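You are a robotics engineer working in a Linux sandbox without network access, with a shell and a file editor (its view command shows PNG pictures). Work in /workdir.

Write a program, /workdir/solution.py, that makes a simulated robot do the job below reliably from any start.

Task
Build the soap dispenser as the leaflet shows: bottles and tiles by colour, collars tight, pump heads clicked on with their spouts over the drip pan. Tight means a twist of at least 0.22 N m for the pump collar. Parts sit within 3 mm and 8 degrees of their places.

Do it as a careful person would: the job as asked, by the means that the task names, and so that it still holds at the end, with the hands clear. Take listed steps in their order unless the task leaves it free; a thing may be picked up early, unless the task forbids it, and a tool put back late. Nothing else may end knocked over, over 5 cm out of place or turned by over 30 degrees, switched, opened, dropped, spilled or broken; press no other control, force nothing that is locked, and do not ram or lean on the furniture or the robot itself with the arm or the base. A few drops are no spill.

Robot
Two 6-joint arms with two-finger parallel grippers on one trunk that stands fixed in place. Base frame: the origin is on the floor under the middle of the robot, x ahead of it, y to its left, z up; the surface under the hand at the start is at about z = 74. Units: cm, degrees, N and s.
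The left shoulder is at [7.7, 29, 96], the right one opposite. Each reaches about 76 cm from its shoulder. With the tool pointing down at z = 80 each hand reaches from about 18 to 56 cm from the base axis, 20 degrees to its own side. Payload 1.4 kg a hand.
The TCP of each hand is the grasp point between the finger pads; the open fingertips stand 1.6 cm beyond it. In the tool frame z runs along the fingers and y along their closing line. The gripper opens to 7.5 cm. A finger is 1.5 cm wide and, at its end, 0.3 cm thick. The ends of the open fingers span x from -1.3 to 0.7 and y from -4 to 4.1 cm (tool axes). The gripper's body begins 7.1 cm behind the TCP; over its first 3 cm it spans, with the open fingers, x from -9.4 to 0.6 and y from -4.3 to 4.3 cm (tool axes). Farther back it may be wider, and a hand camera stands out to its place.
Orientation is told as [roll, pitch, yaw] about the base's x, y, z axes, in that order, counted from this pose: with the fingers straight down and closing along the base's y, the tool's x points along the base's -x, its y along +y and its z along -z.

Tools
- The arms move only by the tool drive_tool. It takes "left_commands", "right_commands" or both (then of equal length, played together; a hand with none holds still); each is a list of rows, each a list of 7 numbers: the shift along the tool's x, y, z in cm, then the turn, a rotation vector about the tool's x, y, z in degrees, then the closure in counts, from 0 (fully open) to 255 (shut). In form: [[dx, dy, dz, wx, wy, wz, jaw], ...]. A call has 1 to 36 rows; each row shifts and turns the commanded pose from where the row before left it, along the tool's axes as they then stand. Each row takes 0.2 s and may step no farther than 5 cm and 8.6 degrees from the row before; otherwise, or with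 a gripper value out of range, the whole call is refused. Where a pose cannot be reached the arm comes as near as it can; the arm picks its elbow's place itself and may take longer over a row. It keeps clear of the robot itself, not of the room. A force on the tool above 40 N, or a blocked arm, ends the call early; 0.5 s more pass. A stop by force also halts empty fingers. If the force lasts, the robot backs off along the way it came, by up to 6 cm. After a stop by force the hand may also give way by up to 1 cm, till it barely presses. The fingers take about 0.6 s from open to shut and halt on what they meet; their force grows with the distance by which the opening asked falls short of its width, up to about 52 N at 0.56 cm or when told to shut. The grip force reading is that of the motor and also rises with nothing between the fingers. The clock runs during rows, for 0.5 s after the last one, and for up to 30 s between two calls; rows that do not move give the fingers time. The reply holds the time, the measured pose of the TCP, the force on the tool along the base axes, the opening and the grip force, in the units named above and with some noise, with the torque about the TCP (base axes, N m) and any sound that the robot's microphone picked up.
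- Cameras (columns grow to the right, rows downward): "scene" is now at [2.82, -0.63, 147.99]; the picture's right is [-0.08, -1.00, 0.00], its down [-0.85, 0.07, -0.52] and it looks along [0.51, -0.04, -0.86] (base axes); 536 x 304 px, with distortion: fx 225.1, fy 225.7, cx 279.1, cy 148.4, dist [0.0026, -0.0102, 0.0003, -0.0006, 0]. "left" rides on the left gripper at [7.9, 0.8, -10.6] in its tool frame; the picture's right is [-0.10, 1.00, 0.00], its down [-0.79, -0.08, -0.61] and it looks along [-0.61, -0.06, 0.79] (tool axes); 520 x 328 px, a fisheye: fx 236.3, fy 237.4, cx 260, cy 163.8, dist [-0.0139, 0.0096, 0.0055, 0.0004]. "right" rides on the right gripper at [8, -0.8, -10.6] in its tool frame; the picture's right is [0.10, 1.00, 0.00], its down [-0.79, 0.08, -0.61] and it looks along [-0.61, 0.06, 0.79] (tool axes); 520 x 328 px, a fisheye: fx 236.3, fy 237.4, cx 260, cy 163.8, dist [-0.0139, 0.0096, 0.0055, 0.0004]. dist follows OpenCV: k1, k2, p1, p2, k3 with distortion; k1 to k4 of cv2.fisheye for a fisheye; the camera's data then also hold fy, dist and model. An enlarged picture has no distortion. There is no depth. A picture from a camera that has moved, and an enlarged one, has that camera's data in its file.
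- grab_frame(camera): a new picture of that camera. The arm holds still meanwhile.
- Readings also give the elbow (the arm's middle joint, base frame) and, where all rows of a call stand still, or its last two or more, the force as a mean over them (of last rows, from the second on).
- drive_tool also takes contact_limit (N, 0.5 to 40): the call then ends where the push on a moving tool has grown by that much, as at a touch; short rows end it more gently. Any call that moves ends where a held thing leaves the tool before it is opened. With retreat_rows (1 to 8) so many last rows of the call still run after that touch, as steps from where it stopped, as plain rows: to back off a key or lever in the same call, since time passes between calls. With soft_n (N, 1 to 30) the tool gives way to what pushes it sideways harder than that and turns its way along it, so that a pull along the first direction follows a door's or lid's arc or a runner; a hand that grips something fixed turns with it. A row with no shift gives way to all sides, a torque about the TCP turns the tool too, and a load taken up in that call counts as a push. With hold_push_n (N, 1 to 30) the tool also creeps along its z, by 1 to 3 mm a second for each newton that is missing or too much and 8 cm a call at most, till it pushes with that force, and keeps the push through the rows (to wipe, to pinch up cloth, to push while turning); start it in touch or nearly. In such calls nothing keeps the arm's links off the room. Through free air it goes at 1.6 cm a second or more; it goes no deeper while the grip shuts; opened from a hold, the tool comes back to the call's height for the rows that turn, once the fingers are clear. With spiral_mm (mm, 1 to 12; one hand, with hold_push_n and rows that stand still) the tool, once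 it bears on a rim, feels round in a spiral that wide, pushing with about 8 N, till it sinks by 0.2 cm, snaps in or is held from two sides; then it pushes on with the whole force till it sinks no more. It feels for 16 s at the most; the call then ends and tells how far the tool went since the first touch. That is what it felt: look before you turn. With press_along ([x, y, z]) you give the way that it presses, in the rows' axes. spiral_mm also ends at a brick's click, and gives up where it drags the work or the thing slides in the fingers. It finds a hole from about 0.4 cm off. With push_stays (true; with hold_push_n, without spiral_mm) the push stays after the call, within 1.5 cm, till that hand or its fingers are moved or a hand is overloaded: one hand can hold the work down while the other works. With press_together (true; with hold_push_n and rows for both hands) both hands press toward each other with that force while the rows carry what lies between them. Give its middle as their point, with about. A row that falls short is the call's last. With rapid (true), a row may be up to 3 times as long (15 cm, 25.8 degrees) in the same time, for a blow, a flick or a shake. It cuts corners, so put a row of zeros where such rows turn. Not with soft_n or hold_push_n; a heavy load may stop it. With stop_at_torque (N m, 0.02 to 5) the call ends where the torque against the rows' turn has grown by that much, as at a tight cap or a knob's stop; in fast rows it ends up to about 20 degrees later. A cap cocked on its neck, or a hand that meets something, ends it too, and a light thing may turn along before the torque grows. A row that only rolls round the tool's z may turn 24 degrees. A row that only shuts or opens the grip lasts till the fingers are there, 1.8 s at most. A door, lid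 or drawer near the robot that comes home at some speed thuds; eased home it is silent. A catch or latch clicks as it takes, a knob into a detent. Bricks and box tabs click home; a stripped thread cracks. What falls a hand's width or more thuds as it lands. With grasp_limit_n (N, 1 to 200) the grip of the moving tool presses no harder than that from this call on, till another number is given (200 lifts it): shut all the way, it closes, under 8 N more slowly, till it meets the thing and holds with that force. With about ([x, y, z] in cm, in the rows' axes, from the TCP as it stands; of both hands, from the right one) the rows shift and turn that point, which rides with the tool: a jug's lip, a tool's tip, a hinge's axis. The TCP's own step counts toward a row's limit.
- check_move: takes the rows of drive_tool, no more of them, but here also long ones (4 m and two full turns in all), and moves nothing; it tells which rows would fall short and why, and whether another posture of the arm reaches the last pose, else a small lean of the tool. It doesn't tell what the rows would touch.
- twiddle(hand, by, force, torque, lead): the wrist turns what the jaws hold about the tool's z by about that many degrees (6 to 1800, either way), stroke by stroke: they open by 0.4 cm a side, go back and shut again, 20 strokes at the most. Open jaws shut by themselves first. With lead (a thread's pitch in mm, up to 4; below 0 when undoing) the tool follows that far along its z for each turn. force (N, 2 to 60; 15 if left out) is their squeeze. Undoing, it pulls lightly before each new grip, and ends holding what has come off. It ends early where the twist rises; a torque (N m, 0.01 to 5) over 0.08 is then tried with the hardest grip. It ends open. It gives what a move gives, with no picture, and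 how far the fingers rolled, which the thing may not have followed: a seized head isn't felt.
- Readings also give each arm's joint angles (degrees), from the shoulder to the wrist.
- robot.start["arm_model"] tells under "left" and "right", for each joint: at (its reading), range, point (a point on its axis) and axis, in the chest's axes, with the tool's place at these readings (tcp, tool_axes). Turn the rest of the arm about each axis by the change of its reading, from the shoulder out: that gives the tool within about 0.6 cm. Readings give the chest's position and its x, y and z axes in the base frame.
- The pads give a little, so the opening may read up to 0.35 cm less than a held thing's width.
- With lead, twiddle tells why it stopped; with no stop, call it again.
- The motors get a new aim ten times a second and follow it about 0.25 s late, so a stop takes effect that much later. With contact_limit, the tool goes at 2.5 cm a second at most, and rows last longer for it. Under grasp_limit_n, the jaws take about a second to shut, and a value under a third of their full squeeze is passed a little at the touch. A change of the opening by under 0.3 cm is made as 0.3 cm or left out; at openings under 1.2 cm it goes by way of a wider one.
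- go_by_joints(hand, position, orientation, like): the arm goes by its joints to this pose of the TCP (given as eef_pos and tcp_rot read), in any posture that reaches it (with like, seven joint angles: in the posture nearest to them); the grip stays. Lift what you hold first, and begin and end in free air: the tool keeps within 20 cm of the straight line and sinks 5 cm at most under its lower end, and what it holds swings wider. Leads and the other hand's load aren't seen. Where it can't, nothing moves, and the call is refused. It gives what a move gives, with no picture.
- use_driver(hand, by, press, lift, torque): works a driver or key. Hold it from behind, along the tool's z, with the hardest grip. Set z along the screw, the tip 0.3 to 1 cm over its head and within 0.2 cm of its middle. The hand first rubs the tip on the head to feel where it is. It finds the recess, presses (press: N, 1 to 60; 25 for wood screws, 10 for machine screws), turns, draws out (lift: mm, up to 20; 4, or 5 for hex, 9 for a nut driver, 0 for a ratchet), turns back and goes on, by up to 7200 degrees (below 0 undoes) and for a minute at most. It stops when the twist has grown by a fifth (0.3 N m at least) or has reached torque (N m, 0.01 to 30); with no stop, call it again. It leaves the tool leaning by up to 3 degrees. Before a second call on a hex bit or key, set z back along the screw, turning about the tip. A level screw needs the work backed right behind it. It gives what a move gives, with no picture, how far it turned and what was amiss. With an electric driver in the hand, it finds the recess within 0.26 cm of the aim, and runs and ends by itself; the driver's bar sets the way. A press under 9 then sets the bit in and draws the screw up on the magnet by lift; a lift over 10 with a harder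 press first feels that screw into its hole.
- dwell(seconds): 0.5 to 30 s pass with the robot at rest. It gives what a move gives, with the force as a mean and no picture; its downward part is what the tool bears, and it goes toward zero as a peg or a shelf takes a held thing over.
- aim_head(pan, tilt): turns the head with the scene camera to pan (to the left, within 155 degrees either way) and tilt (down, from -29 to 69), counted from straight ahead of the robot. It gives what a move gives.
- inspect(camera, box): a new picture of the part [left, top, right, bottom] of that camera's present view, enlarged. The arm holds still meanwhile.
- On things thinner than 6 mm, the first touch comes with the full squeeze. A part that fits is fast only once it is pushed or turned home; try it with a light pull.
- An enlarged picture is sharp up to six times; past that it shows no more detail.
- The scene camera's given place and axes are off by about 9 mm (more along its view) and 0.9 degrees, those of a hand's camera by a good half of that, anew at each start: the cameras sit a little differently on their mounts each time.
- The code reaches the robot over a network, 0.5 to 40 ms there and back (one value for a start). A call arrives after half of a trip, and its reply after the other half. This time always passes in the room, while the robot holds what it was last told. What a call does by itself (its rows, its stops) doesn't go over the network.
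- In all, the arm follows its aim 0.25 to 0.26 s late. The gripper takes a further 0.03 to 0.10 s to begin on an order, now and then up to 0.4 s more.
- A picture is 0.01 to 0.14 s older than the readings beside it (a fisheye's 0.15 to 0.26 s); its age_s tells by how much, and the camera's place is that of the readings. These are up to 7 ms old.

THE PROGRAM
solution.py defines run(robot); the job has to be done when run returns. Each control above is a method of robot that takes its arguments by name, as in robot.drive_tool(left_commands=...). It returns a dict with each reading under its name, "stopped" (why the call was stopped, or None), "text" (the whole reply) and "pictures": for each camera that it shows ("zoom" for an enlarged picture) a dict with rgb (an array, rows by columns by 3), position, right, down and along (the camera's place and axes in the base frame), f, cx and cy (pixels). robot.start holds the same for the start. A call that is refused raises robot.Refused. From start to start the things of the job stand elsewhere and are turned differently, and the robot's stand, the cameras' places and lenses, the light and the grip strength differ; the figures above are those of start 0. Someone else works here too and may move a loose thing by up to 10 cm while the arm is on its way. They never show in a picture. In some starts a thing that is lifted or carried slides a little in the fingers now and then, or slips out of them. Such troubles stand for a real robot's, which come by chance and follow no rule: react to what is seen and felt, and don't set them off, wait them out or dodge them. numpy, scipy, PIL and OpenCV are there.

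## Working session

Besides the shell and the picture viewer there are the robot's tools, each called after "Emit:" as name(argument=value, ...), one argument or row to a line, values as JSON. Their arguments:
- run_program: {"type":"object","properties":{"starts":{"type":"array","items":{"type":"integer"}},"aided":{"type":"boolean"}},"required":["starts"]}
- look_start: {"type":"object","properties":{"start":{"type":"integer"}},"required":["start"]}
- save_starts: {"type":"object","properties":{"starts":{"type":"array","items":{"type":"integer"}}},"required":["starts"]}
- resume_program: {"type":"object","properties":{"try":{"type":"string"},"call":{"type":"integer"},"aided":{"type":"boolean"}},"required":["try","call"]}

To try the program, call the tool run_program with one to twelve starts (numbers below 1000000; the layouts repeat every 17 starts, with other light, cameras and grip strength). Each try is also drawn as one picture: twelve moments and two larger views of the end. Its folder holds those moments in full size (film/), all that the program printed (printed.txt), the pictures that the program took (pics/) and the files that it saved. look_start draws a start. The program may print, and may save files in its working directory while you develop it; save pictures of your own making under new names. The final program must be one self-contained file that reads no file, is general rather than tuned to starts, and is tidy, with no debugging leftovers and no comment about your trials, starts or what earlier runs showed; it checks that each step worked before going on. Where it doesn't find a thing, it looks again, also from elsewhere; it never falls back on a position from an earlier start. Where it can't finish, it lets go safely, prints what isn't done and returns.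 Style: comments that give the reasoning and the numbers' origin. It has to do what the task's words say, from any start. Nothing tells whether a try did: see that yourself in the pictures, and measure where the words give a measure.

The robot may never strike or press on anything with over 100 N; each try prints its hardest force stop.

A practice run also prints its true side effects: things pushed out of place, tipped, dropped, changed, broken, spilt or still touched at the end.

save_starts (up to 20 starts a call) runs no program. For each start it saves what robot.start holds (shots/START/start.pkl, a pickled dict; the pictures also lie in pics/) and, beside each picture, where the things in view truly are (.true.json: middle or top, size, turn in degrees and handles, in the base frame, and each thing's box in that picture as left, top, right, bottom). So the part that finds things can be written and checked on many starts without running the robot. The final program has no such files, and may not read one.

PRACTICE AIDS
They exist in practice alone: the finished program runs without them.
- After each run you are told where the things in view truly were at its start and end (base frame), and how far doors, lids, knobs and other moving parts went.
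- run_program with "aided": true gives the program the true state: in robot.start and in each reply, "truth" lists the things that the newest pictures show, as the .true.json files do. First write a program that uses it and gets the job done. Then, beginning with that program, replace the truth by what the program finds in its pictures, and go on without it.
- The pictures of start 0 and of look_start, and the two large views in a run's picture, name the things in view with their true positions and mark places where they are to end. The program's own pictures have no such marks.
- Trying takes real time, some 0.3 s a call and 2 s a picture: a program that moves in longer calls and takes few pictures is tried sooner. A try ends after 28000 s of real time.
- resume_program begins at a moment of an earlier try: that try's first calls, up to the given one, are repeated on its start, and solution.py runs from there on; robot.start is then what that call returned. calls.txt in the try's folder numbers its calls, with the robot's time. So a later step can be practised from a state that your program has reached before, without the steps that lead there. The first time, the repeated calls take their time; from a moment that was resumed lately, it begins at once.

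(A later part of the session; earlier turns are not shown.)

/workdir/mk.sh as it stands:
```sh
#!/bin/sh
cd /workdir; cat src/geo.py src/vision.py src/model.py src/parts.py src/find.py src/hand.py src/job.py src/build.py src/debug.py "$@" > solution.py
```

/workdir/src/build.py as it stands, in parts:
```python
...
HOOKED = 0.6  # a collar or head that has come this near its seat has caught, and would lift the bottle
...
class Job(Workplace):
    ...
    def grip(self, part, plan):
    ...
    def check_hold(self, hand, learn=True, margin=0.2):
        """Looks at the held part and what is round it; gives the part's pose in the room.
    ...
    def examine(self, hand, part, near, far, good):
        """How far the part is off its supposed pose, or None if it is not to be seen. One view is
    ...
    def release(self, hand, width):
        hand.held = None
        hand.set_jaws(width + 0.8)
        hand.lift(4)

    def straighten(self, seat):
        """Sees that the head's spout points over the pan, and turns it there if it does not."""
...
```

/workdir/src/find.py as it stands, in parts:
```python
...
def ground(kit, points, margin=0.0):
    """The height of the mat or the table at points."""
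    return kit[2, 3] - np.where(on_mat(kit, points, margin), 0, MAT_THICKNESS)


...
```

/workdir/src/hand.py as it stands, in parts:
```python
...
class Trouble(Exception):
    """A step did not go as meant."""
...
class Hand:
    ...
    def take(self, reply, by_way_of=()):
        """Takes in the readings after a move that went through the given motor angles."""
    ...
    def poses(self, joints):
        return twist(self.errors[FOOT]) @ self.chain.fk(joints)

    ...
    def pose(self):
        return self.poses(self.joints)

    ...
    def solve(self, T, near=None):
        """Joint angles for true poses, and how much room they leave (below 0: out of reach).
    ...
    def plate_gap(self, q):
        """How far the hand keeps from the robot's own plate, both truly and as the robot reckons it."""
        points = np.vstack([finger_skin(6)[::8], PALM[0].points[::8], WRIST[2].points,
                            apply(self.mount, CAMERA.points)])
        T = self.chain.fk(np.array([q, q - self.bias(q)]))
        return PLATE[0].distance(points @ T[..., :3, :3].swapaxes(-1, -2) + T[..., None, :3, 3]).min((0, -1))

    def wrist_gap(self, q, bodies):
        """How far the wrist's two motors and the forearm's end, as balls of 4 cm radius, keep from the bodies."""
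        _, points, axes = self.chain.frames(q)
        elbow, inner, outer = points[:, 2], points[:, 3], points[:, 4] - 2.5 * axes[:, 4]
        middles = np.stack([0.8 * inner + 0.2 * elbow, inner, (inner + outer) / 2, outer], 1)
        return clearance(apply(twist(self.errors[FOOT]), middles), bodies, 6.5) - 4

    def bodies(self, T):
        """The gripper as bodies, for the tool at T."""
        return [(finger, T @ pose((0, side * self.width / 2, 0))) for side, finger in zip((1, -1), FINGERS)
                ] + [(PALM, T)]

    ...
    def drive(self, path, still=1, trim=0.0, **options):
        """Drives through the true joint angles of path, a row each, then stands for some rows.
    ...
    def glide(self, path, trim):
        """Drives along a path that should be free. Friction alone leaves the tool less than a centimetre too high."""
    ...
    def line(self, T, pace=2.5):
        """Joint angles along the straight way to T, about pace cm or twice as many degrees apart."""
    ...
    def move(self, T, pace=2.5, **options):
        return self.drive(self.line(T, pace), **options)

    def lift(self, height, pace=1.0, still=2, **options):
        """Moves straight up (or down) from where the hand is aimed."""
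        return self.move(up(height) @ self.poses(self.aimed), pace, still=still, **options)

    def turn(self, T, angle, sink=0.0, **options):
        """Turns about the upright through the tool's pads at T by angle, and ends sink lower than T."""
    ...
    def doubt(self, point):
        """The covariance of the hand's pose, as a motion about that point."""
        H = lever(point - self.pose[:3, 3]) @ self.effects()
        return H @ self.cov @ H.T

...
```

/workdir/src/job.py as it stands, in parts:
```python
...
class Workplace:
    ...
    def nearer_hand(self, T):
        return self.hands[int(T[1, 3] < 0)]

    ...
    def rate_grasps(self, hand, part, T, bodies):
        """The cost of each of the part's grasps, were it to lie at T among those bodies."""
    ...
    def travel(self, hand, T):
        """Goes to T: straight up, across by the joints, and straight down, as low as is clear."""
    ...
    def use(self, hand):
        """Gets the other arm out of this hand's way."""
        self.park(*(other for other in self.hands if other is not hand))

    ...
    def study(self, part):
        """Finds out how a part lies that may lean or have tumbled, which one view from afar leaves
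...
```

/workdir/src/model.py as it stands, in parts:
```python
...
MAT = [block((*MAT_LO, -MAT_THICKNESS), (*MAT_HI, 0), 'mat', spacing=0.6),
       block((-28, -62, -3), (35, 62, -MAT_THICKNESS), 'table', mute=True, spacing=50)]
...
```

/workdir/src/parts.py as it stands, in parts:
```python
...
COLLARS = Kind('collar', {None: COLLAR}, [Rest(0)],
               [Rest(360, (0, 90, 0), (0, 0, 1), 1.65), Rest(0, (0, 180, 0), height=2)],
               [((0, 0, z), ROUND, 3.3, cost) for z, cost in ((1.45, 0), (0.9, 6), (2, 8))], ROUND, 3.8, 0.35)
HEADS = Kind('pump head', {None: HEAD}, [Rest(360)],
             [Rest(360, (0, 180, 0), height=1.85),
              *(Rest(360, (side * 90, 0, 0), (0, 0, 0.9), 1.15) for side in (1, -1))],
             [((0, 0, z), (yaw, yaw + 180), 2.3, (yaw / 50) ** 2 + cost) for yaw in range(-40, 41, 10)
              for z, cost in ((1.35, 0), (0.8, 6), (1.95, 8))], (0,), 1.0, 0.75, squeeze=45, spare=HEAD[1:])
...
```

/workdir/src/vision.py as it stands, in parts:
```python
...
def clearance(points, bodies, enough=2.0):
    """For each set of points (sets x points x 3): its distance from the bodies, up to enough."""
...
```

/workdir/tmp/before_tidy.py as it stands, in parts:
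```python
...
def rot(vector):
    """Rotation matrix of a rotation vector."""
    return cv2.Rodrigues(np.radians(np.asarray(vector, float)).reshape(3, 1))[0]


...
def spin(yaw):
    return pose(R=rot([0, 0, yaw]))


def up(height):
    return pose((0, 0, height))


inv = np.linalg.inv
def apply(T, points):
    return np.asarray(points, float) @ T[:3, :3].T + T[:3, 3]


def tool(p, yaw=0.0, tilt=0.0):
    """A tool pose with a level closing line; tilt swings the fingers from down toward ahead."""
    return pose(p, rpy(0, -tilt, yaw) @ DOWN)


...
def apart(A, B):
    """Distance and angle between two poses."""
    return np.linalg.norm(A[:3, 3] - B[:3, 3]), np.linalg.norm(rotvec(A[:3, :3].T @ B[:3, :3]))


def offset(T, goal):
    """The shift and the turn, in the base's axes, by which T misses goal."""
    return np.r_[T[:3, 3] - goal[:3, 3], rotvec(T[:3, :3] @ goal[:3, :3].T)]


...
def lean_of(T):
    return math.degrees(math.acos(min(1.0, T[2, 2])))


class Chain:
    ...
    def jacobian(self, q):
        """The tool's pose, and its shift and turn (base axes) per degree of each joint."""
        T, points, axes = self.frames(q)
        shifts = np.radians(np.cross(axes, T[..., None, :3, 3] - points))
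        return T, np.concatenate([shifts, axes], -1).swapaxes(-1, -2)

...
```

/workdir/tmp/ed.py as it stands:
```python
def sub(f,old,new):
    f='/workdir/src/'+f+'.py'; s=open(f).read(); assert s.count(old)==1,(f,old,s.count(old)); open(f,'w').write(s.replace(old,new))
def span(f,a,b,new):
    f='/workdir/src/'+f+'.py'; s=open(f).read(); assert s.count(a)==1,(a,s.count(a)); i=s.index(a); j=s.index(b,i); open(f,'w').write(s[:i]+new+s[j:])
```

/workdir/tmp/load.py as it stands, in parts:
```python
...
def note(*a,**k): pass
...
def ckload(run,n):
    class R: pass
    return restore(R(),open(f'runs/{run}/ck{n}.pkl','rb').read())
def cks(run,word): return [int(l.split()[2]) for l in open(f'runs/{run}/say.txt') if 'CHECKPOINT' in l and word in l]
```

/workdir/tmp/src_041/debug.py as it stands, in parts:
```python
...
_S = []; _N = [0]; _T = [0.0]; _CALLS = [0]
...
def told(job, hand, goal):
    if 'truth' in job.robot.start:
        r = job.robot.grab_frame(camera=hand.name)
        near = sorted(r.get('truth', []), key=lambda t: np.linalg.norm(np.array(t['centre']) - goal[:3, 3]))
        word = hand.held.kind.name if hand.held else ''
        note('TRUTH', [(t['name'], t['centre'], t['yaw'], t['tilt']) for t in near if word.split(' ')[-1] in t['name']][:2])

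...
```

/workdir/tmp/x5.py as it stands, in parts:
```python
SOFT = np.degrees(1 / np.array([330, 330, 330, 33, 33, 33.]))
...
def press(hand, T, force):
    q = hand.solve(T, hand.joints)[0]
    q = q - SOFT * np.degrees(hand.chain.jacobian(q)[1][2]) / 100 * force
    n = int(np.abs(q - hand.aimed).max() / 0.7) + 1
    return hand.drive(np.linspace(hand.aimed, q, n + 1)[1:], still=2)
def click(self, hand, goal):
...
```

Emit:
run_program(
  starts=[220,318,204,307],
  aided=true,
)

```text
start 220: the program crashed; ended at 57 s after 34 calls; force stops 0; side effects: none; picture: runs/043_start220/film.png
truly, at the start (base frame, cm): green refill bottle middle [69.3, 29.4, 79.3], turned 90.0 degrees; green name tile middle [47.5, 22.4, 76.4], turned -90.0 degrees; pump insert middle [60.5, -15.5, 82.1], turned -90.0 degrees; pink refill bottle middle [53.2, 21.9, 80.2], turned 115.0 degrees; pink name tile middle [47.5, 38.0, 76.4], turned -90.0 degrees; pump insert middle [60.5, -21.0, 82.1], turned -90.0 degrees; orange refill bottle middle [58.3, 42.9, 80.2], turned -119.0 degrees; orange name tile middle [47.5, 30.2, 76.4], turned -90.0 degrees; pump insert middle [60.5, -26.5, 82.1], turned -90.0 degrees; black yoke middle [43.0, 5.0, 76.2], turned -90.0 degrees; steel drip pan middle [39.6, 35.6, 75.6], turned -113.0 degrees; pump collar middle [50.2, -10.2, 75.9], turned -54.0 degrees; pump head middle [39.3, -9.9, 75.8], turned 91.0 degrees; pump collar middle [51.0, -21.0, 75.9], turned -90.0 degrees; pump head middle [40.9, -21.0, 75.8], turned -90.0 degrees; pump collar middle [48.6, -30.8, 75.9], turned 147.0 degrees
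truly, at the end (base frame, cm): green refill bottle middle [69.3, 29.4, 79.3], turned 90.0 degrees; green name tile middle [47.5, 22.4, 76.4], turned -90.0 degrees; pump insert middle [60.5, -15.5, 82.1], turned -90.0 degrees; pink refill bottle middle [53.2, 21.9, 80.2], turned 115.0 degrees; pink name tile middle [47.5, 38.0, 76.4], turned -90.0 degrees; pump insert middle [60.5, -21.0, 82.1], turned -90.0 degrees; orange refill bottle middle [58.3, 42.9, 80.2], turned -119.0 degrees; orange name tile middle [47.5, 30.2, 76.4], turned -90.0 degrees; pump insert middle [60.5, -26.5, 82.1], turned -90.0 degrees; black yoke middle [43.0, 5.0, 76.2], turned -90.0 degrees; steel drip pan middle [39.6, 35.6, 75.6], turned -113.0 degrees; pump collar middle [50.2, -10.2, 75.9], turned -54.0 degrees; pump head middle [39.3, -9.9, 75.8], turned 91.0 degrees; pump collar middle [51.0, -21.0, 75.9], turned -90.0 degrees; pump head middle [40.9, -21.0, 75.8], turned -90.0 degrees; pump collar middle [48.6, -30.8, 75.9], turned 147.0 degrees
Traceback (most recent call last):
  File "solution.py", line 2247, in run
    job.build()
    ~~~~~~~~~^^
  File "solution.py", line 1700, in build
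    checkpoint(self, seat.name)  #DBG
    ~~~~~~~~~~^^^^^^^^^^^^^^^^^
  File "solution.py", line 2181, in checkpoint
    P(open(f'ck{_CALLS[0]}.pkl', 'wb')).dump((job, _CALLS[0], _N[0])); note('CHECKPOINT', _CALLS[0], tag, 'cpu', time.process_time())
    ~~~~~~~~~~~~~~~~~~~~~~~~~~~~~~~~~~~~~~~~^^^^^^^^^^^^^^^^^^^^^^^^^
AttributeError: Can't get local object 'run.<locals>.<lambda>'

start 318: the program crashed; ended at 58 s after 34 calls; force stops 0; side effects: none; picture: runs/043_start318/film.png
truly, at the start (base frame, cm): green refill bottle middle [44.0, 15.2, 80.2], turned -90.0 degrees; green name tile middle [32.5, 7.4, 76.4], turned -90.0 degrees; pump insert middle [45.5, -30.5, 82.1], turned -90.0 degrees; pink refill bottle middle [39.0, 8.3, 80.2], turned -5.0 degrees; pink name tile middle [32.5, 23.0, 76.4], turned -90.0 degrees; pump insert middle [45.5, -36.0, 82.1], turned -90.0 degrees; orange refill bottle middle [56.5, 15.0, 76.3], turned 74.0 degrees; orange name tile middle [32.5, 15.2, 76.4], turned -90.0 degrees; pump insert middle [45.5, -41.5, 82.1], turned -90.0 degrees; black yoke middle [28.0, -10.0, 76.2], turned -90.0 degrees; steel drip pan middle [24.0, 15.0, 75.6], turned -90.0 degrees; pump collar middle [35.8, -27.8, 75.9], turned -102.0 degrees; pump head middle [25.9, -29.0, 75.8], turned -90.0 degrees; pump collar middle [33.5, -37.9, 75.9], turned 57.0 degrees; pump head middle [27.1, -37.4, 75.8], turned 169.0 degrees; pump collar middle [29.5, -44.3, 75.9], turned -114.0 degrees
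truly, at the end (base frame, cm): green refill bottle middle [44.0, 15.2, 80.2], turned -90.0 degrees; green name tile middle [32.5, 7.4, 76.4], turned -90.0 degrees; pump insert middle [45.5, -30.5, 82.1], turned -90.0 degrees; pink refill bottle middle [39.0, 8.3, 80.2], turned -5.0 degrees; pink name tile middle [32.5, 23.0, 76.4], turned -90.0 degrees; pump insert middle [45.5, -36.0, 82.1], turned -90.0 degrees; orange refill bottle middle [56.5, 15.0, 76.3], turned 74.0 degrees; orange name tile middle [32.5, 15.2, 76.4], turned -90.0 degrees; pump insert middle [45.5, -41.5, 82.1], turned -90.0 degrees; black yoke middle [28.0, -10.0, 76.2], turned -90.0 degrees; steel drip pan middle [24.0, 15.0, 75.6], turned -90.0 degrees; pump collar middle [35.8, -27.8, 75.9], turned -102.0 degrees; pump head middle [25.9, -29.0, 75.8], turned -90.0 degrees; pump collar middle [33.5, -37.9, 75.9], turned 57.0 degrees; pump head middle [27.1, -37.4, 75.8], turned 169.0 degrees; pump collar middle [29.5, -44.3, 75.9], turned -114.0 degrees
Traceback (most recent call last):
  File "solution.py", line 2247, in run
    job.build()
    ~~~~~~~~~^^
  File "solution.py", line 1700, in build
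    checkpoint(self, seat.name)  #DBG
    ~~~~~~~~~~^^^^^^^^^^^^^^^^^
  File "solution.py", line 2181, in checkpoint
    P(open(f'ck{_CALLS[0]}.pkl', 'wb')).dump((job, _CALLS[0], _N[0])); note('CHECKPOINT', _CALLS[0], tag, 'cpu', time.process_time())
    ~~~~~~~~~~~~~~~~~~~~~~~~~~~~~~~~~~~~~~~~^^^^^^^^^^^^^^^^^^^^^^^^^
AttributeError: Can't get local object 'run.<locals>.<lambda>'

start 204: the program crashed; ended at 55 s after 33 calls; force stops 0; side effects: none; picture: runs/043_start204/film.png
truly, at the start (base frame, cm): green refill bottle middle [65.4, 21.3, 79.3], turned -139.0 degrees; green name tile middle [42.5, 12.4, 76.4], turned -90.0 degrees; pump insert middle [55.5, -25.5, 82.1], turned -90.0 degrees; pink refill bottle middle [57.0, 15.5, 80.2], turned 159.0 degrees; pink name tile middle [42.5, 28.0, 76.4], turned -90.0 degrees; pump insert middle [55.5, -31.0, 82.1], turned -90.0 degrees; orange refill bottle middle [58.1, 29.2, 80.2], turned -87.0 degrees; orange name tile middle [42.5, 20.2, 76.4], turned -90.0 degrees; pump insert middle [55.5, -36.5, 82.1], turned -90.0 degrees; black yoke middle [38.0, -5.0, 76.2], turned -90.0 degrees; steel drip pan middle [38.3, 25.4, 75.6], turned 85.0 degrees; pump collar middle [52.1, -19.9, 75.9], turned -164.0 degrees; pump head middle [30.3, -21.2, 75.8], turned -78.0 degrees; pump collar middle [47.7, -29.3, 75.9], turned 66.0 degrees; pump head middle [33.4, -30.4, 75.8], turned -62.0 degrees; pump collar middle [43.6, -42.9, 75.9], turned -175.0 degrees
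truly, at the end (base frame, cm): green refill bottle middle [65.4, 21.3, 79.3], turned -139.0 degrees; green name tile middle [42.5, 12.4, 76.4], turned -90.0 degrees; pump insert middle [55.5, -25.5, 82.1], turned -90.0 degrees; pink refill bottle middle [57.0, 15.5, 80.2], turned 159.0 degrees; pink name tile middle [42.5, 28.0, 76.4], turned -90.0 degrees; pump insert middle [55.5, -31.0, 82.1], turned -90.0 degrees; orange refill bottle middle [58.1, 29.2, 80.2], turned -87.0 degrees; orange name tile middle [42.5, 20.2, 76.4], turned -90.0 degrees; pump insert middle [55.5, -36.5, 82.1], turned -90.0 degrees; black yoke middle [38.0, -5.0, 76.2], turned -90.0 degrees; steel drip pan middle [38.3, 25.4, 75.6], turned 85.0 degrees; pump collar middle [52.1, -19.9, 75.9], turned -164.0 degrees; pump head middle [30.3, -21.2, 75.8], turned -78.0 degrees; pump collar middle [47.7, -29.3, 75.9], turned 66.0 degrees; pump head middle [33.4, -30.4, 75.8], turned -62.0 degrees; pump collar middle [43.6, -42.9, 75.9], turned -175.0 degrees
Traceback (most recent call last):
  File "solution.py", line 2247, in run
    job.build()
    ~~~~~~~~~^^
  File "solution.py", line 1700, in build
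    checkpoint(self, seat.name)  #DBG
    ~~~~~~~~~~^^^^^^^^^^^^^^^^^
  File "solution.py", line 2181, in checkpoint
    P(open(f'ck{_CALLS[0]}.pkl', 'wb')).dump((job, _CALLS[0], _N[0])); note('CHECKPOINT', _CALLS[0], tag, 'cpu', time.process_time())
    ~~~~~~~~~~~~~~~~~~~~~~~~~~~~~~~~~~~~~~~~^^^^^^^^^^^^^^^^^^^^^^^^^
AttributeError: Can't get local object 'run.<locals>.<lambda>'

start 307: the program crashed; ended at 56 s after 33 calls; force stops 0; side effects: none; picture: runs/043_start307/film.png
truly, at the start (base frame, cm): green refill bottle middle [54.0, 20.2, 80.2], turned -90.0 degrees; green name tile middle [42.5, 12.4, 76.4], turned -90.0 degrees; pump insert middle [55.5, -25.5, 82.1], turned -90.0 degrees; pink refill bottle middle [54.0, 12.4, 80.2], turned -90.0 degrees; pink name tile middle [42.5, 28.0, 76.4], turned -90.0 degrees; pump insert middle [55.5, -31.0, 82.1], turned -90.0 degrees; orange refill bottle middle [68.6, 22.6, 76.3], turned 90.0 degrees; orange name tile middle [42.5, 20.2, 76.4], turned -90.0 degrees; pump insert middle [55.5, -36.5, 82.1], turned -90.0 degrees; black yoke middle [38.0, -5.0, 76.2], turned -90.0 degrees; steel drip pan middle [34.0, 20.0, 75.6], turned -90.0 degrees; pump collar middle [50.7, -21.1, 75.9], turned -148.0 degrees; pump head middle [34.1, -23.4, 75.8], turned -113.0 degrees; pump collar middle [50.5, -37.3, 75.9], turned -4.0 degrees; pump head middle [40.0, -36.2, 75.8], turned 139.0 degrees; pump collar middle [50.0, -43.3, 75.9], turned 50.0 degrees
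truly, at the end (base frame, cm): green refill bottle middle [54.0, 20.2, 80.2], turned -90.0 degrees; green name tile middle [42.5, 12.4, 76.4], turned -90.0 degrees; pump insert middle [55.5, -25.5, 82.1], turned -90.0 degrees; pink refill bottle middle [54.0, 12.4, 80.2], turned -90.0 degrees; pink name tile middle [42.5, 28.0, 76.4], turned -90.0 degrees; pump insert middle [55.5, -31.0, 82.1], turned -90.0 degrees; orange refill bottle middle [68.6, 22.6, 76.3], turned 90.0 degrees; orange name tile middle [42.5, 20.2, 76.4], turned -90.0 degrees; pump insert middle [55.5, -36.5, 82.1], turned -90.0 degrees; black yoke middle [38.0, -5.0, 76.2], turned -90.0 degrees; steel drip pan middle [34.0, 20.0, 75.6], turned -90.0 degrees; pump collar middle [50.7, -21.1, 75.9], turned -148.0 degrees; pump head middle [34.1, -23.4, 75.8], turned -113.0 degrees; pump collar middle [50.5, -37.3, 75.9], turned -4.0 degrees; pump head middle [40.0, -36.2, 75.8], turned 139.0 degrees; pump collar middle [50.0, -43.3, 75.9], turned 50.0 degrees
Traceback (most recent call last):
  File "solution.py", line 2247, in run
    job.build()
    ~~~~~~~~~^^
  File "solution.py", line 1700, in build
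    checkpoint(self, seat.name)  #DBG
    ~~~~~~~~~~^^^^^^^^^^^^^^^^^
  File "solution.py", line 2181, in checkpoint
    P(open(f'ck{_CALLS[0]}.pkl', 'wb')).dump((job, _CALLS[0], _N[0])); note('CHECKPOINT', _CALLS[0], tag, 'cpu', time.process_time())
    ~~~~~~~~~~~~~~~~~~~~~~~~~~~~~~~~~~~~~~~~^^^^^^^^^^^^^^^^^^^^^^^^^
AttributeError: Can't get local object 'run.<locals>.<lambda>'
```

```bash
cd /workdir && printf '\ndef checkpoint(*a): pass\n' >> tmp/x5.py && ./mk.sh tmp/x5.py && cat > tmp/dry.py <<'E'
exec(open('tmp/load.py').read())
exec(open('tmp/x5.py').read())
job=ckload('039_start220',cks('039_start220','pump head')[0])
h=job.hands[1]
q=h.joints; print(q, SOFT*np.degrees(h.chain.jacobian(q)[1][2])/100*20)
print(offset(h.poses(q-SOFT*np.degrees(h.chain.jacobian(q)[1][2])/100*20),h.pose))
E
python3 tmp/dry.py
```

```text
[ 22.09  48.52  59.78  33.29  58.05 -32.98] [ 0.   -1.95 -1.26 -3.91 -1.84  0.01]
[-1.68 -1.25 -3.52 -4.11  6.   -1.09]
```

Emit:
run_program(
  starts=[220,318,204],
  aided=true,
)

```text
start 220: the program ran to its end; ended at 195 s after 152 calls; force stops 0; side effects: none; picture: runs/044_start220/film.png
truly, at the start (base frame, cm): green refill bottle middle [69.3, 29.4, 79.3], turned 90.0 degrees; green name tile middle [47.5, 22.4, 76.4], turned -90.0 degrees; pump insert middle [60.5, -15.5, 82.1], turned -90.0 degrees; pink refill bottle middle [53.2, 21.9, 80.2], turned 115.0 degrees; pink name tile middle [47.5, 38.0, 76.4], turned -90.0 degrees; pump insert middle [60.5, -21.0, 82.1], turned -90.0 degrees; orange refill bottle middle [58.3, 42.9, 80.2], turned -119.0 degrees; orange name tile middle [47.5, 30.2, 76.4], turned -90.0 degrees; pump insert middle [60.5, -26.5, 82.1], turned -90.0 degrees;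 black yoke middle [43.0, 5.0, 76.2], turned -90.0 degrees; steel drip pan middle [39.6, 35.6, 75.6], turned -113.0 degrees; pump collar middle [50.2, -10.2, 75.9], turned -54.0 degrees; pump head middle [39.3, -9.9, 75.8], turned 91.0 degrees; pump collar middle [51.0, -21.0, 75.9], turned -90.0 degrees; pump head middle [40.9, -21.0, 75.8], turned -90.0 degrees; pump collar middle [48.6, -30.8, 75.9], turned 147.0 degrees
truly, at the end (base frame, cm): green refill bottle middle [69.3, 29.4, 79.3], turned 90.0 degrees; green name tile middle [47.5, 22.4, 76.4], turned -90.0 degrees; pump insert middle [60.5, -15.6, 82.1], turned -90.0 degrees; pink refill bottle middle [53.2, 21.9, 80.2], turned 115.0 degrees; pink name tile middle [47.5, 38.0, 76.4], turned -90.0 degrees; pump insert middle [60.5, -21.0, 82.1], turned -90.0 degrees; orange refill bottle middle [58.3, 42.9, 80.2], turned -119.0 degrees; orange name tile middle [47.5, 30.2, 76.4], turned -90.0 degrees; pump insert middle [60.4, -26.5, 82.1], turned -90.0 degrees; black yoke middle [43.0, 5.0, 76.2], turned -90.0 degrees; steel drip pan middle [39.6, 35.6, 75.6], turned -113.0 degrees; pump collar middle [50.2, -10.2, 75.9], turned -54.0 degrees; pump head middle [58.3, -26.5, 88.5], turned -90.0 degrees; pump collar middle [51.0, -21.0, 75.9], turned -90.0 degrees; pump head middle [58.4, -15.6, 88.5], turned -90.0 degrees; pump collar middle [48.6, -30.8, 75.9], turned 147.0 degrees
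The dispenser is built.

start 318: the program ran to its end; ended at 188 s after 147 calls; force stops 0; side effects: none; picture: runs/044_start318/film.png
truly, at the start (base frame, cm): green refill bottle middle [44.0, 15.2, 80.2], turned -90.0 degrees; green name tile middle [32.5, 7.4, 76.4], turned -90.0 degrees; pump insert middle [45.5, -30.5, 82.1], turned -90.0 degrees; pink refill bottle middle [39.0, 8.3, 80.2], turned -5.0 degrees; pink name tile middle [32.5, 23.0, 76.4], turned -90.0 degrees; pump insert middle [45.5, -36.0, 82.1], turned -90.0 degrees; orange refill bottle middle [56.5, 15.0, 76.3], turned 74.0 degrees; orange name tile middle [32.5, 15.2, 76.4], turned -90.0 degrees; pump insert middle [45.5, -41.5, 82.1], turned -90.0 degrees; black yoke middle [28.0, -10.0, 76.2], turned -90.0 degrees; steel drip pan middle [24.0, 15.0, 75.6], turned -90.0 degrees; pump collar middle [35.8, -27.8, 75.9], turned -102.0 degrees; pump head middle [25.9, -29.0, 75.8], turned -90.0 degrees; pump collar middle [33.5, -37.9, 75.9], turned 57.0 degrees; pump head middle [27.1, -37.4, 75.8], turned 169.0 degrees; pump collar middle [29.5, -44.3, 75.9], turned -114.0 degrees
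truly, at the end (base frame, cm): green refill bottle middle [44.0, 15.2, 80.2], turned -90.0 degrees; green name tile middle [32.5, 7.4, 76.4], turned -90.0 degrees; pump insert middle [45.4, -30.6, 82.1], turned -90.0 degrees; pink refill bottle middle [39.0, 8.3, 80.2], turned -5.0 degrees; pink name tile middle [32.5, 23.0, 76.4], turned -90.0 degrees; pump insert middle [45.5, -36.0, 82.1], turned -90.0 degrees; orange refill bottle middle [56.5, 15.0, 76.3], turned 74.0 degrees; orange name tile middle [32.5, 15.2, 76.4], turned -90.0 degrees; pump insert middle [45.4, -41.6, 82.1], turned -90.0 degrees; black yoke middle [28.0, -10.0, 76.2], turned -90.0 degrees; steel drip pan middle [24.0, 15.0, 75.6], turned -90.0 degrees; pump collar middle [35.8, -27.8, 75.9], turned -102.0 degrees; pump head middle [43.3, -30.5, 88.6], turned -91.0 degrees; pump collar middle [33.5, -37.9, 75.9], turned 57.0 degrees; pump head middle [43.3, -41.6, 88.6], turned -90.0 degrees; pump collar middle [29.5, -44.3, 75.9], turned -114.0 degrees
pink pump head: the pump head is not where it was
The dispenser is built.

start 204: the program ran to its end; ended at 147 s after 138 calls; force stops 0; side effects: none; picture: runs/044_start204/film.png
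truly, at the start (base frame, cm): green refill bottle middle [65.4, 21.3, 79.3], turned -139.0 degrees; green name tile middle [42.5, 12.4, 76.4], turned -90.0 degrees; pump insert middle [55.5, -25.5, 82.1], turned -90.0 degrees; pink refill bottle middle [57.0, 15.5, 80.2], turned 159.0 degrees; pink name tile middle [42.5, 28.0, 76.4], turned -90.0 degrees; pump insert middle [55.5, -31.0, 82.1], turned -90.0 degrees; orange refill bottle middle [58.1, 29.2, 80.2], turned -87.0 degrees; orange name tile middle [42.5, 20.2, 76.4], turned -90.0 degrees; pump insert middle [55.5, -36.5, 82.1], turned -90.0 degrees; black yoke middle [38.0, -5.0, 76.2], turned -90.0 degrees; steel drip pan middle [38.3, 25.4, 75.6], turned 85.0 degrees; pump collar middle [52.1, -19.9, 75.9], turned -164.0 degrees; pump head middle [30.3, -21.2, 75.8], turned -78.0 degrees; pump collar middle [47.7, -29.3, 75.9], turned 66.0 degrees; pump head middle [33.4, -30.4, 75.8], turned -62.0 degrees; pump collar middle [43.6, -42.9, 75.9], turned -175.0 degrees
truly, at the end (base frame, cm): green refill bottle middle [65.4, 21.3, 79.3], turned -139.0 degrees; green name tile middle [42.5, 12.4, 76.4], turned -90.0 degrees; pump insert middle [55.5, -25.5, 82.1], turned -90.0 degrees; pink refill bottle middle [57.0, 15.5, 80.2], turned 159.0 degrees; pink name tile middle [42.5, 28.0, 76.4], turned -90.0 degrees; pump insert middle [55.5, -31.0, 82.1], turned -90.0 degrees; orange refill bottle middle [58.1, 29.2, 80.2], turned -87.0 degrees; orange name tile middle [42.5, 20.2, 76.4], turned -90.0 degrees; pump insert middle [55.4, -36.6, 82.1], turned -90.0 degrees; black yoke middle [38.0, -5.0, 76.2], turned -90.0 degrees; steel drip pan middle [38.3, 25.4, 75.6], turned 85.0 degrees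; pump collar middle [52.1, -19.9, 75.9], turned -164.0 degrees; pump head middle [53.3, -36.6, 88.6], turned -91.0 degrees; pump collar middle [47.7, -29.3, 75.9], turned 66.0 degrees; pump head middle [53.4, -25.5, 88.5], turned -90.0 degrees; pump collar middle [43.6, -42.9, 75.9], turned -175.0 degrees
The dispenser is built.
```

```bash
cd /workdir && for s in 220 204; do grep -E ' click |felt' runs/044_start$s/say.txt | head -15| cut -c1-140; done; cat > tmp/k.py <<'E'
import pickle,glob,numpy as np
exec(open('src/geo.py').read())
np.set_printoptions(precision=2,suppress=True,linewidth=200)
for f in sorted(glob.glob('runs/044_*/press.pkl')):
    for L in pickle.load(open(f,'rb')):
        L=L[:11]
        tau=np.array([np.degrees(l['J'][:3]).T@l['F']/100+l['J'][3:].T@l['M'] for l in L])
        lag=np.array([l['motors']-l['aim'] for l in L])
        print(f[5:17],'soft deg/Nm',np.array([np.polyfit(tau[:,j],lag[:,j],1)[0] for j in range(6)]),'range',np.ptp(tau,axis=0),'snap at',[(l['force'],l['F'][2]) for l in L if 'snap' in l['heard']][:1])
        K=[l for l in L if l['true'] is not None]
        d=np.array([offset(l['true'],l['pose']) for l in K]); F=np.array([l['F'][2] for l in K])
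        s=np.polyfit(F,d,1)[0]; t=np.polyfit([l['F'][2] for l in L],tau,1)[0]
        print('     unseen per 10N',s*10,'joints',np.linalg.solve(K[0]['J'],s)*10,'tau',t*10)
E
python3 tmp/k.py
```

```text
78 felt [ 0.41  0.07  0.55  0.53 -1.14 -0.04] 
80 click 6 True [-4.17 -1.22  5.03] [ 0.12 -0.03  0.2   0.1   0.06 -0.04] [ 0.28 -0.04  0.54  0.02 -0.42 -0.08]  
81 click 9 True [-1.13 -0.42  9.55] [ 0.22 -0.05  0.18 -0.03 -0.18  0.07] None  
82 click 12 True [-4.14 -0.89 11.39] [ 0.22 -0.07  0.12 -0.1  -0.2   0.05] [ 0.32 -0.04  0.42 -0.32 -0.6   0.08]  
84 click 15 True [-4.68 -0.81  9.79] [ 0.17 -0.09 -0.24 -0.21  0.15  0.04] None snap 
85 click 18 True [-3.54 -0.36 13.64] [ 0.17 -0.09 -0.25 -0.21  0.16  0.04] [ 0.29 -0.04  0.04 -0.42 -0.33 -0.04] snap 
86 click 21 True [-4.44 -0.9  16.86] [ 0.11 -0.11 -0.47 -0.26  0.26  0.03] None snap 
87 click 24 True [-1.87 -0.13 20.37] [ 0.08 -0.12 -0.54 -0.27  0.3   0.03] [ 0.32 -0.05  0.02 -0.36 -0.55 -0.07] snap 
88 click 27 True [-4.13  0.02 22.23] [-0.06 -0.2  -0.77 -0.63  0.71 -0.05] None snap 
89 click 30 True [-3.3   0.47 23.87] [-0.14 -0.22 -0.89 -0.65  0.8  -0.05] [ 0.32 -0.04  0.03 -0.63 -0.71 -0.12] snap 
91 click 33 True [-2.72  0.57 25.18] [-0.15 -0.23 -1.   -0.69  0.8  -0.06] None snap 
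92 click 36 True [-1.93  0.81 25.25] [-0.23 -0.22 -1.26 -0.93  0.99 -0.06] [ 0.34 -0.05  0.02 -0.8  -0.91 -0.13] snap 
94 click 20 True [ 1.39  1.68 13.57] [ 0.03 -0.14 -0.54 -0.49  0.05 -0.06] [ 0.3  -0.07  0.04 -0.67 -0.84 -0.06] snap 
96 click 8 True [2.36 1.26 1.87] [ 0.01 -0.07 -0.22 -0.35  0.24  0.05] [ 0.16 -0.08  0.05 -0.38 -0.22 -0.17] snap 
97 click 1 True [-5.97 -1.76 -1.04] [ 0.04 -0.05  0.49 -0.32  0.23  0.06] [ 0.06 -0.09  0.63 -0.49  0.09 -0.16] snap 
78 felt [ 0.13  0.09  0.57  0.29 -0.45  0.32] 
80 click 6 True [-4.05 -0.42  5.27] [-0.01  0.05  0.32  0.21  0.05  0.1 ] [ 0.12  0.02  0.62  0.25 -0.41 -0.06]  
81 click 9 True [ 2.72  0.44 10.11] [ 0.08  0.04  0.33  0.32 -0.13  0.08] None  
82 click 12 True [-1.89  0.2  10.6 ] [0.11 0.05 0.18 0.29 0.2  0.09] [ 0.14  0.01  0.46  0.34 -0.08 -0.06]  
83 click 15 True [ 2.2   0.69 15.11] [ 0.08  0.02  0.08  0.32 -0.01  0.06] None  
84 click 18 True [-2.87  0.5  13.25] [ 0.08 -0.02 -0.13  0.49  0.41  0.02] [ 0.14  0.03  0.21  0.61  0.02 -0.09]  
86 click 21 True [ 1.88 -0.11 15.13] [ 0.03 -0.02 -0.33  0.49  0.47  0.02] None snap 
87 click 24 True [ 0.19  0.   17.81] [ 0.01 -0.02 -0.38  0.49  0.47  0.02] [ 0.15  0.02  0.03  0.61 -0.14 -0.07] snap 
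88 click 27 True [-3.69 -0.48 19.89] [ 0.04 -0.02 -0.48  0.45  1.04  0.02] None snap 
89 click 30 True [-2.48  0.09 21.92] [-0.09 -0.04 -0.59  0.45  1.1   0.02] [ 0.18  0.02  0.02  0.59  0.1  -0.06] snap 
90 click 33 True [-0.29  0.11 25.4 ] [-0.18 -0.04 -0.77  0.44  1.22  0.02] None snap 
92 click 36 True [-2.88  0.22 25.22] [-0.22 -0.05 -1.09  0.42  1.66  0.03] [ 0.21  0.02  0.    0.63  0.08 -0.03] snap 
93 click 20 True [-5.19 -0.1  12.82] [ 0.03 -0.01 -0.44  0.53  0.95  0.02] [ 0.21  0.01  0.02  0.64  0.26 -0.07] snap 
95 click 8 True [3.2  0.34 3.27] [ 0.07 -0.01 -0.19  0.56  0.43 -0.02] [ 0.18  0.    0.04  0.67  0.04 -0.03] snap 
96 click 1 True [8.15 0.22 0.5 ] [0.07 0.12 0.22 0.51 0.25 0.15] [0.07 0.02 0.35 0.38 0.15 0.05] snap 
044_start204 soft deg/Nm [-0.28  0.11  0.17  0.67  3.4   0.09] range [0.47 9.86 6.67 1.83 0.18 0.12] snap at [(21, np.float64(15.13))]
     unseen per 10N [ 0.15  0.05  0.35  0.08 -0.56  0.05] joints [ 0.03 -0.28 -0.23 -0.05 -0.04 -0.01] tau [ 0.03 -4.77 -2.77 -0.26 -0.05 -0.01]
044_start204 soft deg/Nm [-0.09  0.17  0.02  0.98  2.41 -0.8 ] range [0.32 9.56 6.36 1.51 0.12 0.18] snap at [(21, np.float64(13.73))]
     unseen per 10N [ 0.15 -0.03  0.27 -0.08 -0.5  -0.01] joints [-0.   -0.18 -0.24 -0.09  0.04  0.  ] tau [ 0.07 -4.84 -2.94 -0.43  0.04  0.04]
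044_start220 soft deg/Nm [ 0.24  0.18 -0.    2.4   6.08 -0.26] range [ 0.84 10.92  7.38  2.3   0.28  0.12] snap at [(15, np.float64(9.79))]
     unseen per 10N [ 0.19  0.09  0.43  0.12 -0.69 -0.02] joints [ 0.06 -0.24 -0.29 -0.17  0.14  0.02] tau [ 0.39 -5.36 -3.51 -1.    0.13  0.03]
044_start220 soft deg/Nm [-0.3   0.15  0.07  1.55  0.64  1.13] range [0.47 9.63 5.56 1.48 0.15 0.1 ] snap at [(18, np.float64(13.16))]
     unseen per 10N [ 0.24 -0.01  0.49  0.06 -0.81  0.09] joints [-0.04 -0.3  -0.34 -0.17 -0.06 -0.11] tau [ 0.02 -5.14 -2.9  -0.4   0.02 -0.02]
044_start318 soft deg/Nm [-0.15  0.14  0.05 -0.2   1.01  0.75] range [0.38 8.59 6.27 1.73 0.17 0.14] snap at [(21, np.float64(12.88))]
     unseen per 10N [ 0.03  0.03  0.1   0.04 -0.15 -0.14] joints [ 0.01 -0.11 -0.08  0.04 -0.04  0.15] tau [-0.12 -3.98 -2.92 -0.34  0.04 -0.04]
044_start318 soft deg/Nm [-0.15  0.18  0.02  0.16  3.67 -0.07] range [0.65 6.51 4.45 1.39 0.55 0.27] snap at [(18, np.float64(10.19))]
     unseen per 10N [ 0.05 -0.01  0.16 -0.26 -0.17  0.04] joints [ 0.08 -0.15 -0.12  0.05  0.22  0.04] tau [ 0.09 -4.06 -2.6  -0.06  0.26 -0.05]
```

```bash
cd /workdir && cat > tmp/t3.py <<'E'
import sys; sys.path.insert(0,'/workdir/tmp')
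from ed import sub, span
sub('hand',"FULL_OPENING = 7.5\n","""# Degrees that each joint gives per N m, servo and gears together, as measured by pressing under the hand's camera.
SOFTNESS = np.array([0.235, 0.235, 0.235, 2.35, 2.35, 2.35])
FULL_OPENING = 7.5
""")
sub('hand',"    def set_jaws(self",'''    def press(self, T, force):
        """Aims each joint as far beyond T as it will give, so that the tool pushes straight down with
        that force and keeps its pose. Merely aimed lower, it would swerve and tip by up to 10 degrees."""
        q = self.solve(T, self.joints)[0]
        q = q - SOFTNESS * force * np.degrees(self.chain.jacobian(q)[1][2]) / 100
        count = int(np.abs(q - self.aimed).max() / 0.7) + 1
        self.drive(np.linspace(self.aimed, q, count + 1)[1:], still=2)

    def set_jaws(self''')
sub('parts',"self.built = self.fallen = False","self.built = self.fallen = self.clicked = False")
sub('debug',"p.__dict__.setdefault('refusals', 0);","p.__dict__.setdefault('refusals', 0); p.__dict__.setdefault('clicked', False);")
span('build',"    def click(self","    def release(",'''    def click(self, hand, goal):
        """Presses the held head down its stem until it is heard to snap on, which takes 25 N at the most.
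        Tells whether it is on the stem so far that it has to be let go."""
        part, T = hand.held, goal @ inv(hand.hold)
        for force in range(4, 40, 2):
            hand.press(up(0.4) @ T, force)  # the stem resists over the last 6 mm
            note('click', force, hand.force, offset(hand.pose @ hand.hold, goal), hand.heard)  #DBG
            if part.clicked or hand.force[2] > 31:  # the step after the snap takes it right home
                break
            part.clicked = 'snap' in hand.heard
            # A head that has missed its stem tips over between the pads.
            if not part.clicked and force in (16, 24) and lean_of(self.check_hold(hand, learn=False)) > 8:
                break
        told(self, hand, goal)  #DBG
        hand.press(T, 2)  # pulling would lift the bottle, and pushing would make the arm jump as it lets go
        note('eased', hand.force[2], offset(hand.pose @ hand.hold, goal))  #DBG
        if part.clicked:
            return True
        seen = self.check_hold(hand, learn=False)
        return offset(seen, goal)[2] < HOOKED and lean_of(seen) < 8

''')
span('build',"    def straighten(self","    # -- the collars",'''    def secure(self, seat):
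        """Sees that the head has clicked on with its spout over the pan. If not, it is turned and pressed anew."""
        part = seat.part
        hand = min(self.hands, key=lambda hand: apart(hand.pose, seat.T)[0])
        for grips_left in (2, 1, 0):
            part.T = seat.T
            miss = self.examine(hand, part, *HEAD_SPREADS, lambda miss: abs(miss[5]) < 5)
            if miss is None and not part.clicked:
                seat.part, part.T, part.fallen = None, up(HOOKED) @ seat.T, True
                self.study(part)
                raise Trouble('it does not sit straight on its stem')
            # Unseen, it is where it was heard to go on. Unheard, it has to be seen home after three full pushes.
            if miss is None or abs(miss[5]) < 5 and (part.clicked or not grips_left and miss[2] < 0.15):
                seat.take(part)
                return
            part.T = up(0 if part.clicked else miss[2]) @ seat.T @ spin(miss[5])
            plan = grips_left and self.plan(part, seat.T, 0)
            if not plan:
                raise Trouble('its spout does not point over the pan' if part.clicked else 'it does not click on')
            hand = plan.hand
            self.grip(part, plan)
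            hand.turn(hand.poses(hand.aimed), -offset(part.T, seat.T)[5], still=3, stop_at_torque=0.3)
            if not part.clicked:
                self.click(hand, seat.T)
            self.release(hand, plan.width)

''')
sub('build',"self.straighten(seat)","self.secure(seat)")
sub('build',"""# How far off a part that was put down is likely to be, and may be. Of a collar, only the height is in doubt.
""","""# How far off a part that was put down is likely to be, and may be. Of a collar on its bottle, only the
# height is in doubt; of a head on its stem, the height and the yaw.
""")
sub('build',"HOOKED = 0.6","HEAD_SPREADS = [0.06, 0.06, 0.1, 1.2, 1.2, 8], [0.1, 0.1, 0.3, 2, 2, 15]\nHOOKED = 0.6")
E
python3 tmp/t3.py && cat > tmp/map.py <<'E'
exec(open('tmp/load.py').read())
import sys
for run in sys.argv[1:]:
  for kind,word in ((COLLARS,'orange collar'),(HEADS,'orange pump head')):
    job=ckload(run,cks(run,word)[0])
    part=[p for p in job.parts if p.kind is kind and not p.built][0]
    for p in job.parts:
        if not p.built and p is not part: p.T=None
    print(run,kind.name,job.kit[:3,3], 'cols y=-12..-42')
    for x in np.arange(9,-14 if kind is COLLARS else -34,-1.5):
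        row=''
        for y in np.arange(-3,-45,-1.5):
            ok=[]
            for yaw in (0,) if kind is COLLARS else (0,90,180,270):
                T=job.kit@pose((x,y,0))@spin(yaw); T[2,3]=ground(job.kit,T[:3,3])
                if clearance(apply(up(.05)@T,part.points)[None],[b for b in job.bodies(part) if b[0] is not MAT])[0]<0.05: continue
                if kind is HEADS and (x>-4 or int(round(y/1.5))%2): continue
                ok.append(np.isfinite(min(job.rate_grasps(h,part,T,job.bodies(part)).min() for h in job.hands)))
            row+=' ' if not ok else '.' if all(ok) else str(len(ok)-sum(ok))
        if row.strip(): print(f'{x:6.1f}',row)
E
grep -h -m1 CHECKPOINT runs/039_*/say.txt | wc -l; time python3 tmp/map.py 039_start220 039_start215
```

```text
10
Still running in the background as job /tmp/bash_jobs.1000/06f0d7c2edac (pid 5922).
```

```bash
cd /workdir && cat > tmp/t3.py <<'E'
import sys; sys.path.insert(0,'/workdir/tmp')
from ed import sub, span
sub('build',"""            if part.clicked or hand.force[2] > 31:  # the step""","""            if part.clicked:  # the step""")
sub('build',"""            # A head that has missed its stem tips over between the pads.
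            if not part.clicked and force in (16, 24) and lean_of(self.check_hold(hand, learn=False)) > 8:
                break
""","""            # A head that has missed its stem tips over between the pads.
            tipped = not part.clicked and force in (16, 24) and lean_of(self.check_hold(hand, learn=False)) > 8
            if tipped or hand.force[2] > 31:
                break
""")
sub('build',"        hand.heard = ''\n","")
sub('build',"""        self.ghosts.clear()
        hand.held, hand.hold,""","""        self.ghosts.clear()
        hand.heard = ''
        hand.held, hand.hold,""")
E
python3 tmp/t3.py; sleep 200; cat /tmp/bash_jobs.1000/06f0d7c2edac/std*
```

```text
10
```

```bash
cd /workdir && kill -INT $(pgrep -f 'tmp/map.py' | tail -1); sleep 3; cat /tmp/bash_jobs.1000/06f0d7c2edac/stdout; kill -- -$(cat /tmp/bash_jobs.1000/06f0d7c2edac/pid) 2>/dev/null; true
```

```text
10
039_start220 collar [58.26  4.38 74.9 ] cols y=-12..-42
   9.0 1111111111111111111111......
   7.5 11111111111111111111111.....
   6.0 111111111  111111111   .....
   4.5        11  111111111   .....
   3.0        11  111111111   .....
   1.5        11  11......1   .....
   0.0        11  .................
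  -1.5        1....................
  -3.0        .....................
  -4.5        .....................
  -6.0        .....................
  -7.5        .....................
  -9.0        .....................
 -10.5        .....................
 -12.0 ..   .......................
 -13.5 ..   .......................
039_start220 pump head [58.26  4.38 74.9 ] cols y=-12..-42
  -4.5         . . . . . . . . . . 
  -6.0         . . . . . . . . . . 
  -7.5         . . . . . . . . . . 
  -9.0         . . . . . . . . . . 
 -10.5         . . . . . . . . . . 
 -12.0 . .   . . . . . . . . . . . 
 -13.5 .     . . . . . . . . . . . 
 -15.0 . .   . . . . . . . . . . . 
 -16.5 . .   . . . . . . . . . . . 
 -18.0 . . . . . . . . . . . . . . 
 -19.5 . . . . . . . . . . . . . . 
 -21.0 . . . . . . . . . . . . . . 
 -22.5 . . . . . . . . . . . . . . 
 -24.0 . . . . . . . . . . . . . . 
 -25.5 . . . . . . . . . . . . . . 
 -27.0 . . . . . . . . . . . . . . 
 -28.5 . . . . . . . . . . . . . . 
 -30.0 . . . . . . . . . . . . . . 
 -31.5 . . . . . . . . . . . . . . 
 -33.0 . . . . . . . . . . . . . . 
039_start215 collar [ 43.18 -10.21  74.9 ] cols y=-12..-42
   9.0 ............................
   7.5 ............................
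   6.0 .........  .......... ......
   4.5        11  1.......1   .....
   3.0        11  ....11...   .....
   1.5        11  1...11...   .....
   0.0        11  11........ ......
  -1.5        111..................
  -3.0        .....................
  -4.5        .....................
  -6.0        .....................
  -7.5        .....................
  -9.0        .....................
 -10.5        .....................
 -12.0 ..   .......................
 -13.5 ..   .......................
039_start215 pump head [ 43.18 -10.21  74.9 ] cols y=-12..-42
  -4.5         . . . . . . . . . . 
  -6.0         . . . . . . . . . . 
  -7.5         . . . . . . . . . . 
```

```bash
cd /workdir && cat > tmp/t3.py <<'E'
import sys; sys.path.insert(0,'/workdir/tmp')
from ed import sub, span
sub('job',"    def free_places(self",'''    def plan_rake(self, part):
        """The hand, and four poses in which its shut fingers reach over a small part, go down behind it
        and draw it 7 cm toward the robot; or None. Held aslant and on edge, they reach under the rack."""
        hub, others = part.solids[0], self.bodies(part)
        at = apply(part.T, hub.middle)
        at[2] = ground(self.kit, at) + 1.1
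        best = 0.25, None  # the least gap that will do
        for bearing in range(-60, 61, 15):
            ahead = rot([0, 0, bearing])[:, 0]
            stroke = -np.arange(8.0)[:, None] * ahead
            way = np.vstack([stroke[::-1] + (0, 0, 1.7), stroke])
            gaps = clearance(apply(part.T, part.points) + stroke[:, None], [b for b in others if b[0] is not MAT])
            if gaps.min() < min(gaps[0], 0.3) - 0.1:
                continue
            for hand, lean, roll in itertools.product(self.hands, (0, 15, 30, 40, 50, 57, 64), (-90, 0, 90)):
                tip = at + (hub.box[-1, 0] + 0.7 + lean / 100) * ahead
                poses = np.array([tool(tip + shift, bearing, lean) @ spin(roll) @ up(-FINGERTIP) for shift in way])
                q, room = hand.solve(poses)
                if room.min() > 3.5:
                    points = hand.points(0) @ poses[:, :3, :3].swapaxes(1, 2) + poses[:, None, :3, 3]
                    gap = min(0.8, *clearance(points, others), *hand.wrist_gap(q, others), *hand.plate_gap(q))
                    if gap - abs(bearing) / 400 - lean / 1000 > best[0]:
                        best = gap - abs(bearing) / 400 - lean / 1000, (hand, poses[[0, 7, 8, 15]])
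                        _S.append((hand.name, bearing, lean, roll, round(gap, 2), round(room.min())))  #DBG
        return best[1]

    def free_places(self''')
sub('model',"PAD = np.array([0, 0, 0.7])","FINGERTIP = 1.5  # how far the shut fingers end beyond the TCP\nPAD = np.array([0, 0, 0.7])")
sub('build',"""            hand, part.gape = self.nearer_hand(part.T), 0.8
            if self.hover""","""            if part.gape < 1 and part.kind in (COLLARS, HEADS):  # a closer look and a narrower grip did not help
                self.rake(part)
            hand, part.gape = self.nearer_hand(part.T), 0.8
            if self.hover""")
sub('build',"    def find_again(self",'''    def rake(self, part):
        """Draws a small part that no grip reaches into the open."""
        hand, poses = self.plan_rake(part) or (None, None)
        note('RAKE', part.T[:3, 3], _S[-1:])  #DBG
        if hand is None:
            return
        self.use(hand)
        hand.set_jaws(0, grasp_limit_n=10)
        self.travel(hand, poses[0])
        before = part.T[:3, 3]
        self.find_again(hand, part, close=True)
        poses = pose(part.T[:3, 3] - before) @ poses
        try:
            for T in poses:
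                hand.glide(hand.line(T, 0.7), 0.2)
        except Trouble:
            hand.move(poses[0], 0.7)  # it must not rise from under the rack
            raise
        part.T = poses[3] @ inv(poses[2]) @ part.T
        hand.lift(4)
        hand.set_jaws(5)

    def find_again(self''')
E
python3 tmp/t3.py && cat > tmp/map.py <<'E'
exec(open('tmp/load.py').read())
import sys
for run in sys.argv[1:]:
    job=ckload(run,cks(run,'orange collar')[0])
    part=[p for p in job.parts if p.kind is COLLARS and not p.built][0]
    print(run,job.kit[:3,3],flush=True)
    for x,y in ((1.9,-20.8),(3,-26),(3,-31.5),(4.5,-23),(-1.5,-13.6),(1.5,-14.5),(0,-18),(4,-14.3)):
        part.T=job.kit@pose((x,y,0)); _S.clear(); t=time.process_time()
        r=job.plan_rake(part); print(x,y,_S[-1:],round(time.process_time()-t,1),flush=True)
E
timeout 500 python3 tmp/map.py 039_start220 039_start215
```

```text
039_start220 [58.26  4.38 74.9 ]
1.9 -20.8 [] 2.2
3 -26 [] 2.2
3 -31.5 [] 1.5
4.5 -23 [] 1.8
-1.5 -13.6 [('right', 0, 40, 90, 0.8, 9)] 1.7
1.5 -14.5 [] 1.0
0 -18 [] 2.1
4 -14.3 [] 0.7
039_start215 [ 43.18 -10.21  74.9 ]
1.9 -20.8 [] 1.5
3 -26 [] 2.0
3 -31.5 [] 1.3
4.5 -23 [] 1.6
-1.5 -13.6 [] 1.1
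1.5 -14.5 [] 0.6
0 -18 [] 1.9
4 -14.3 [] 0.4
```

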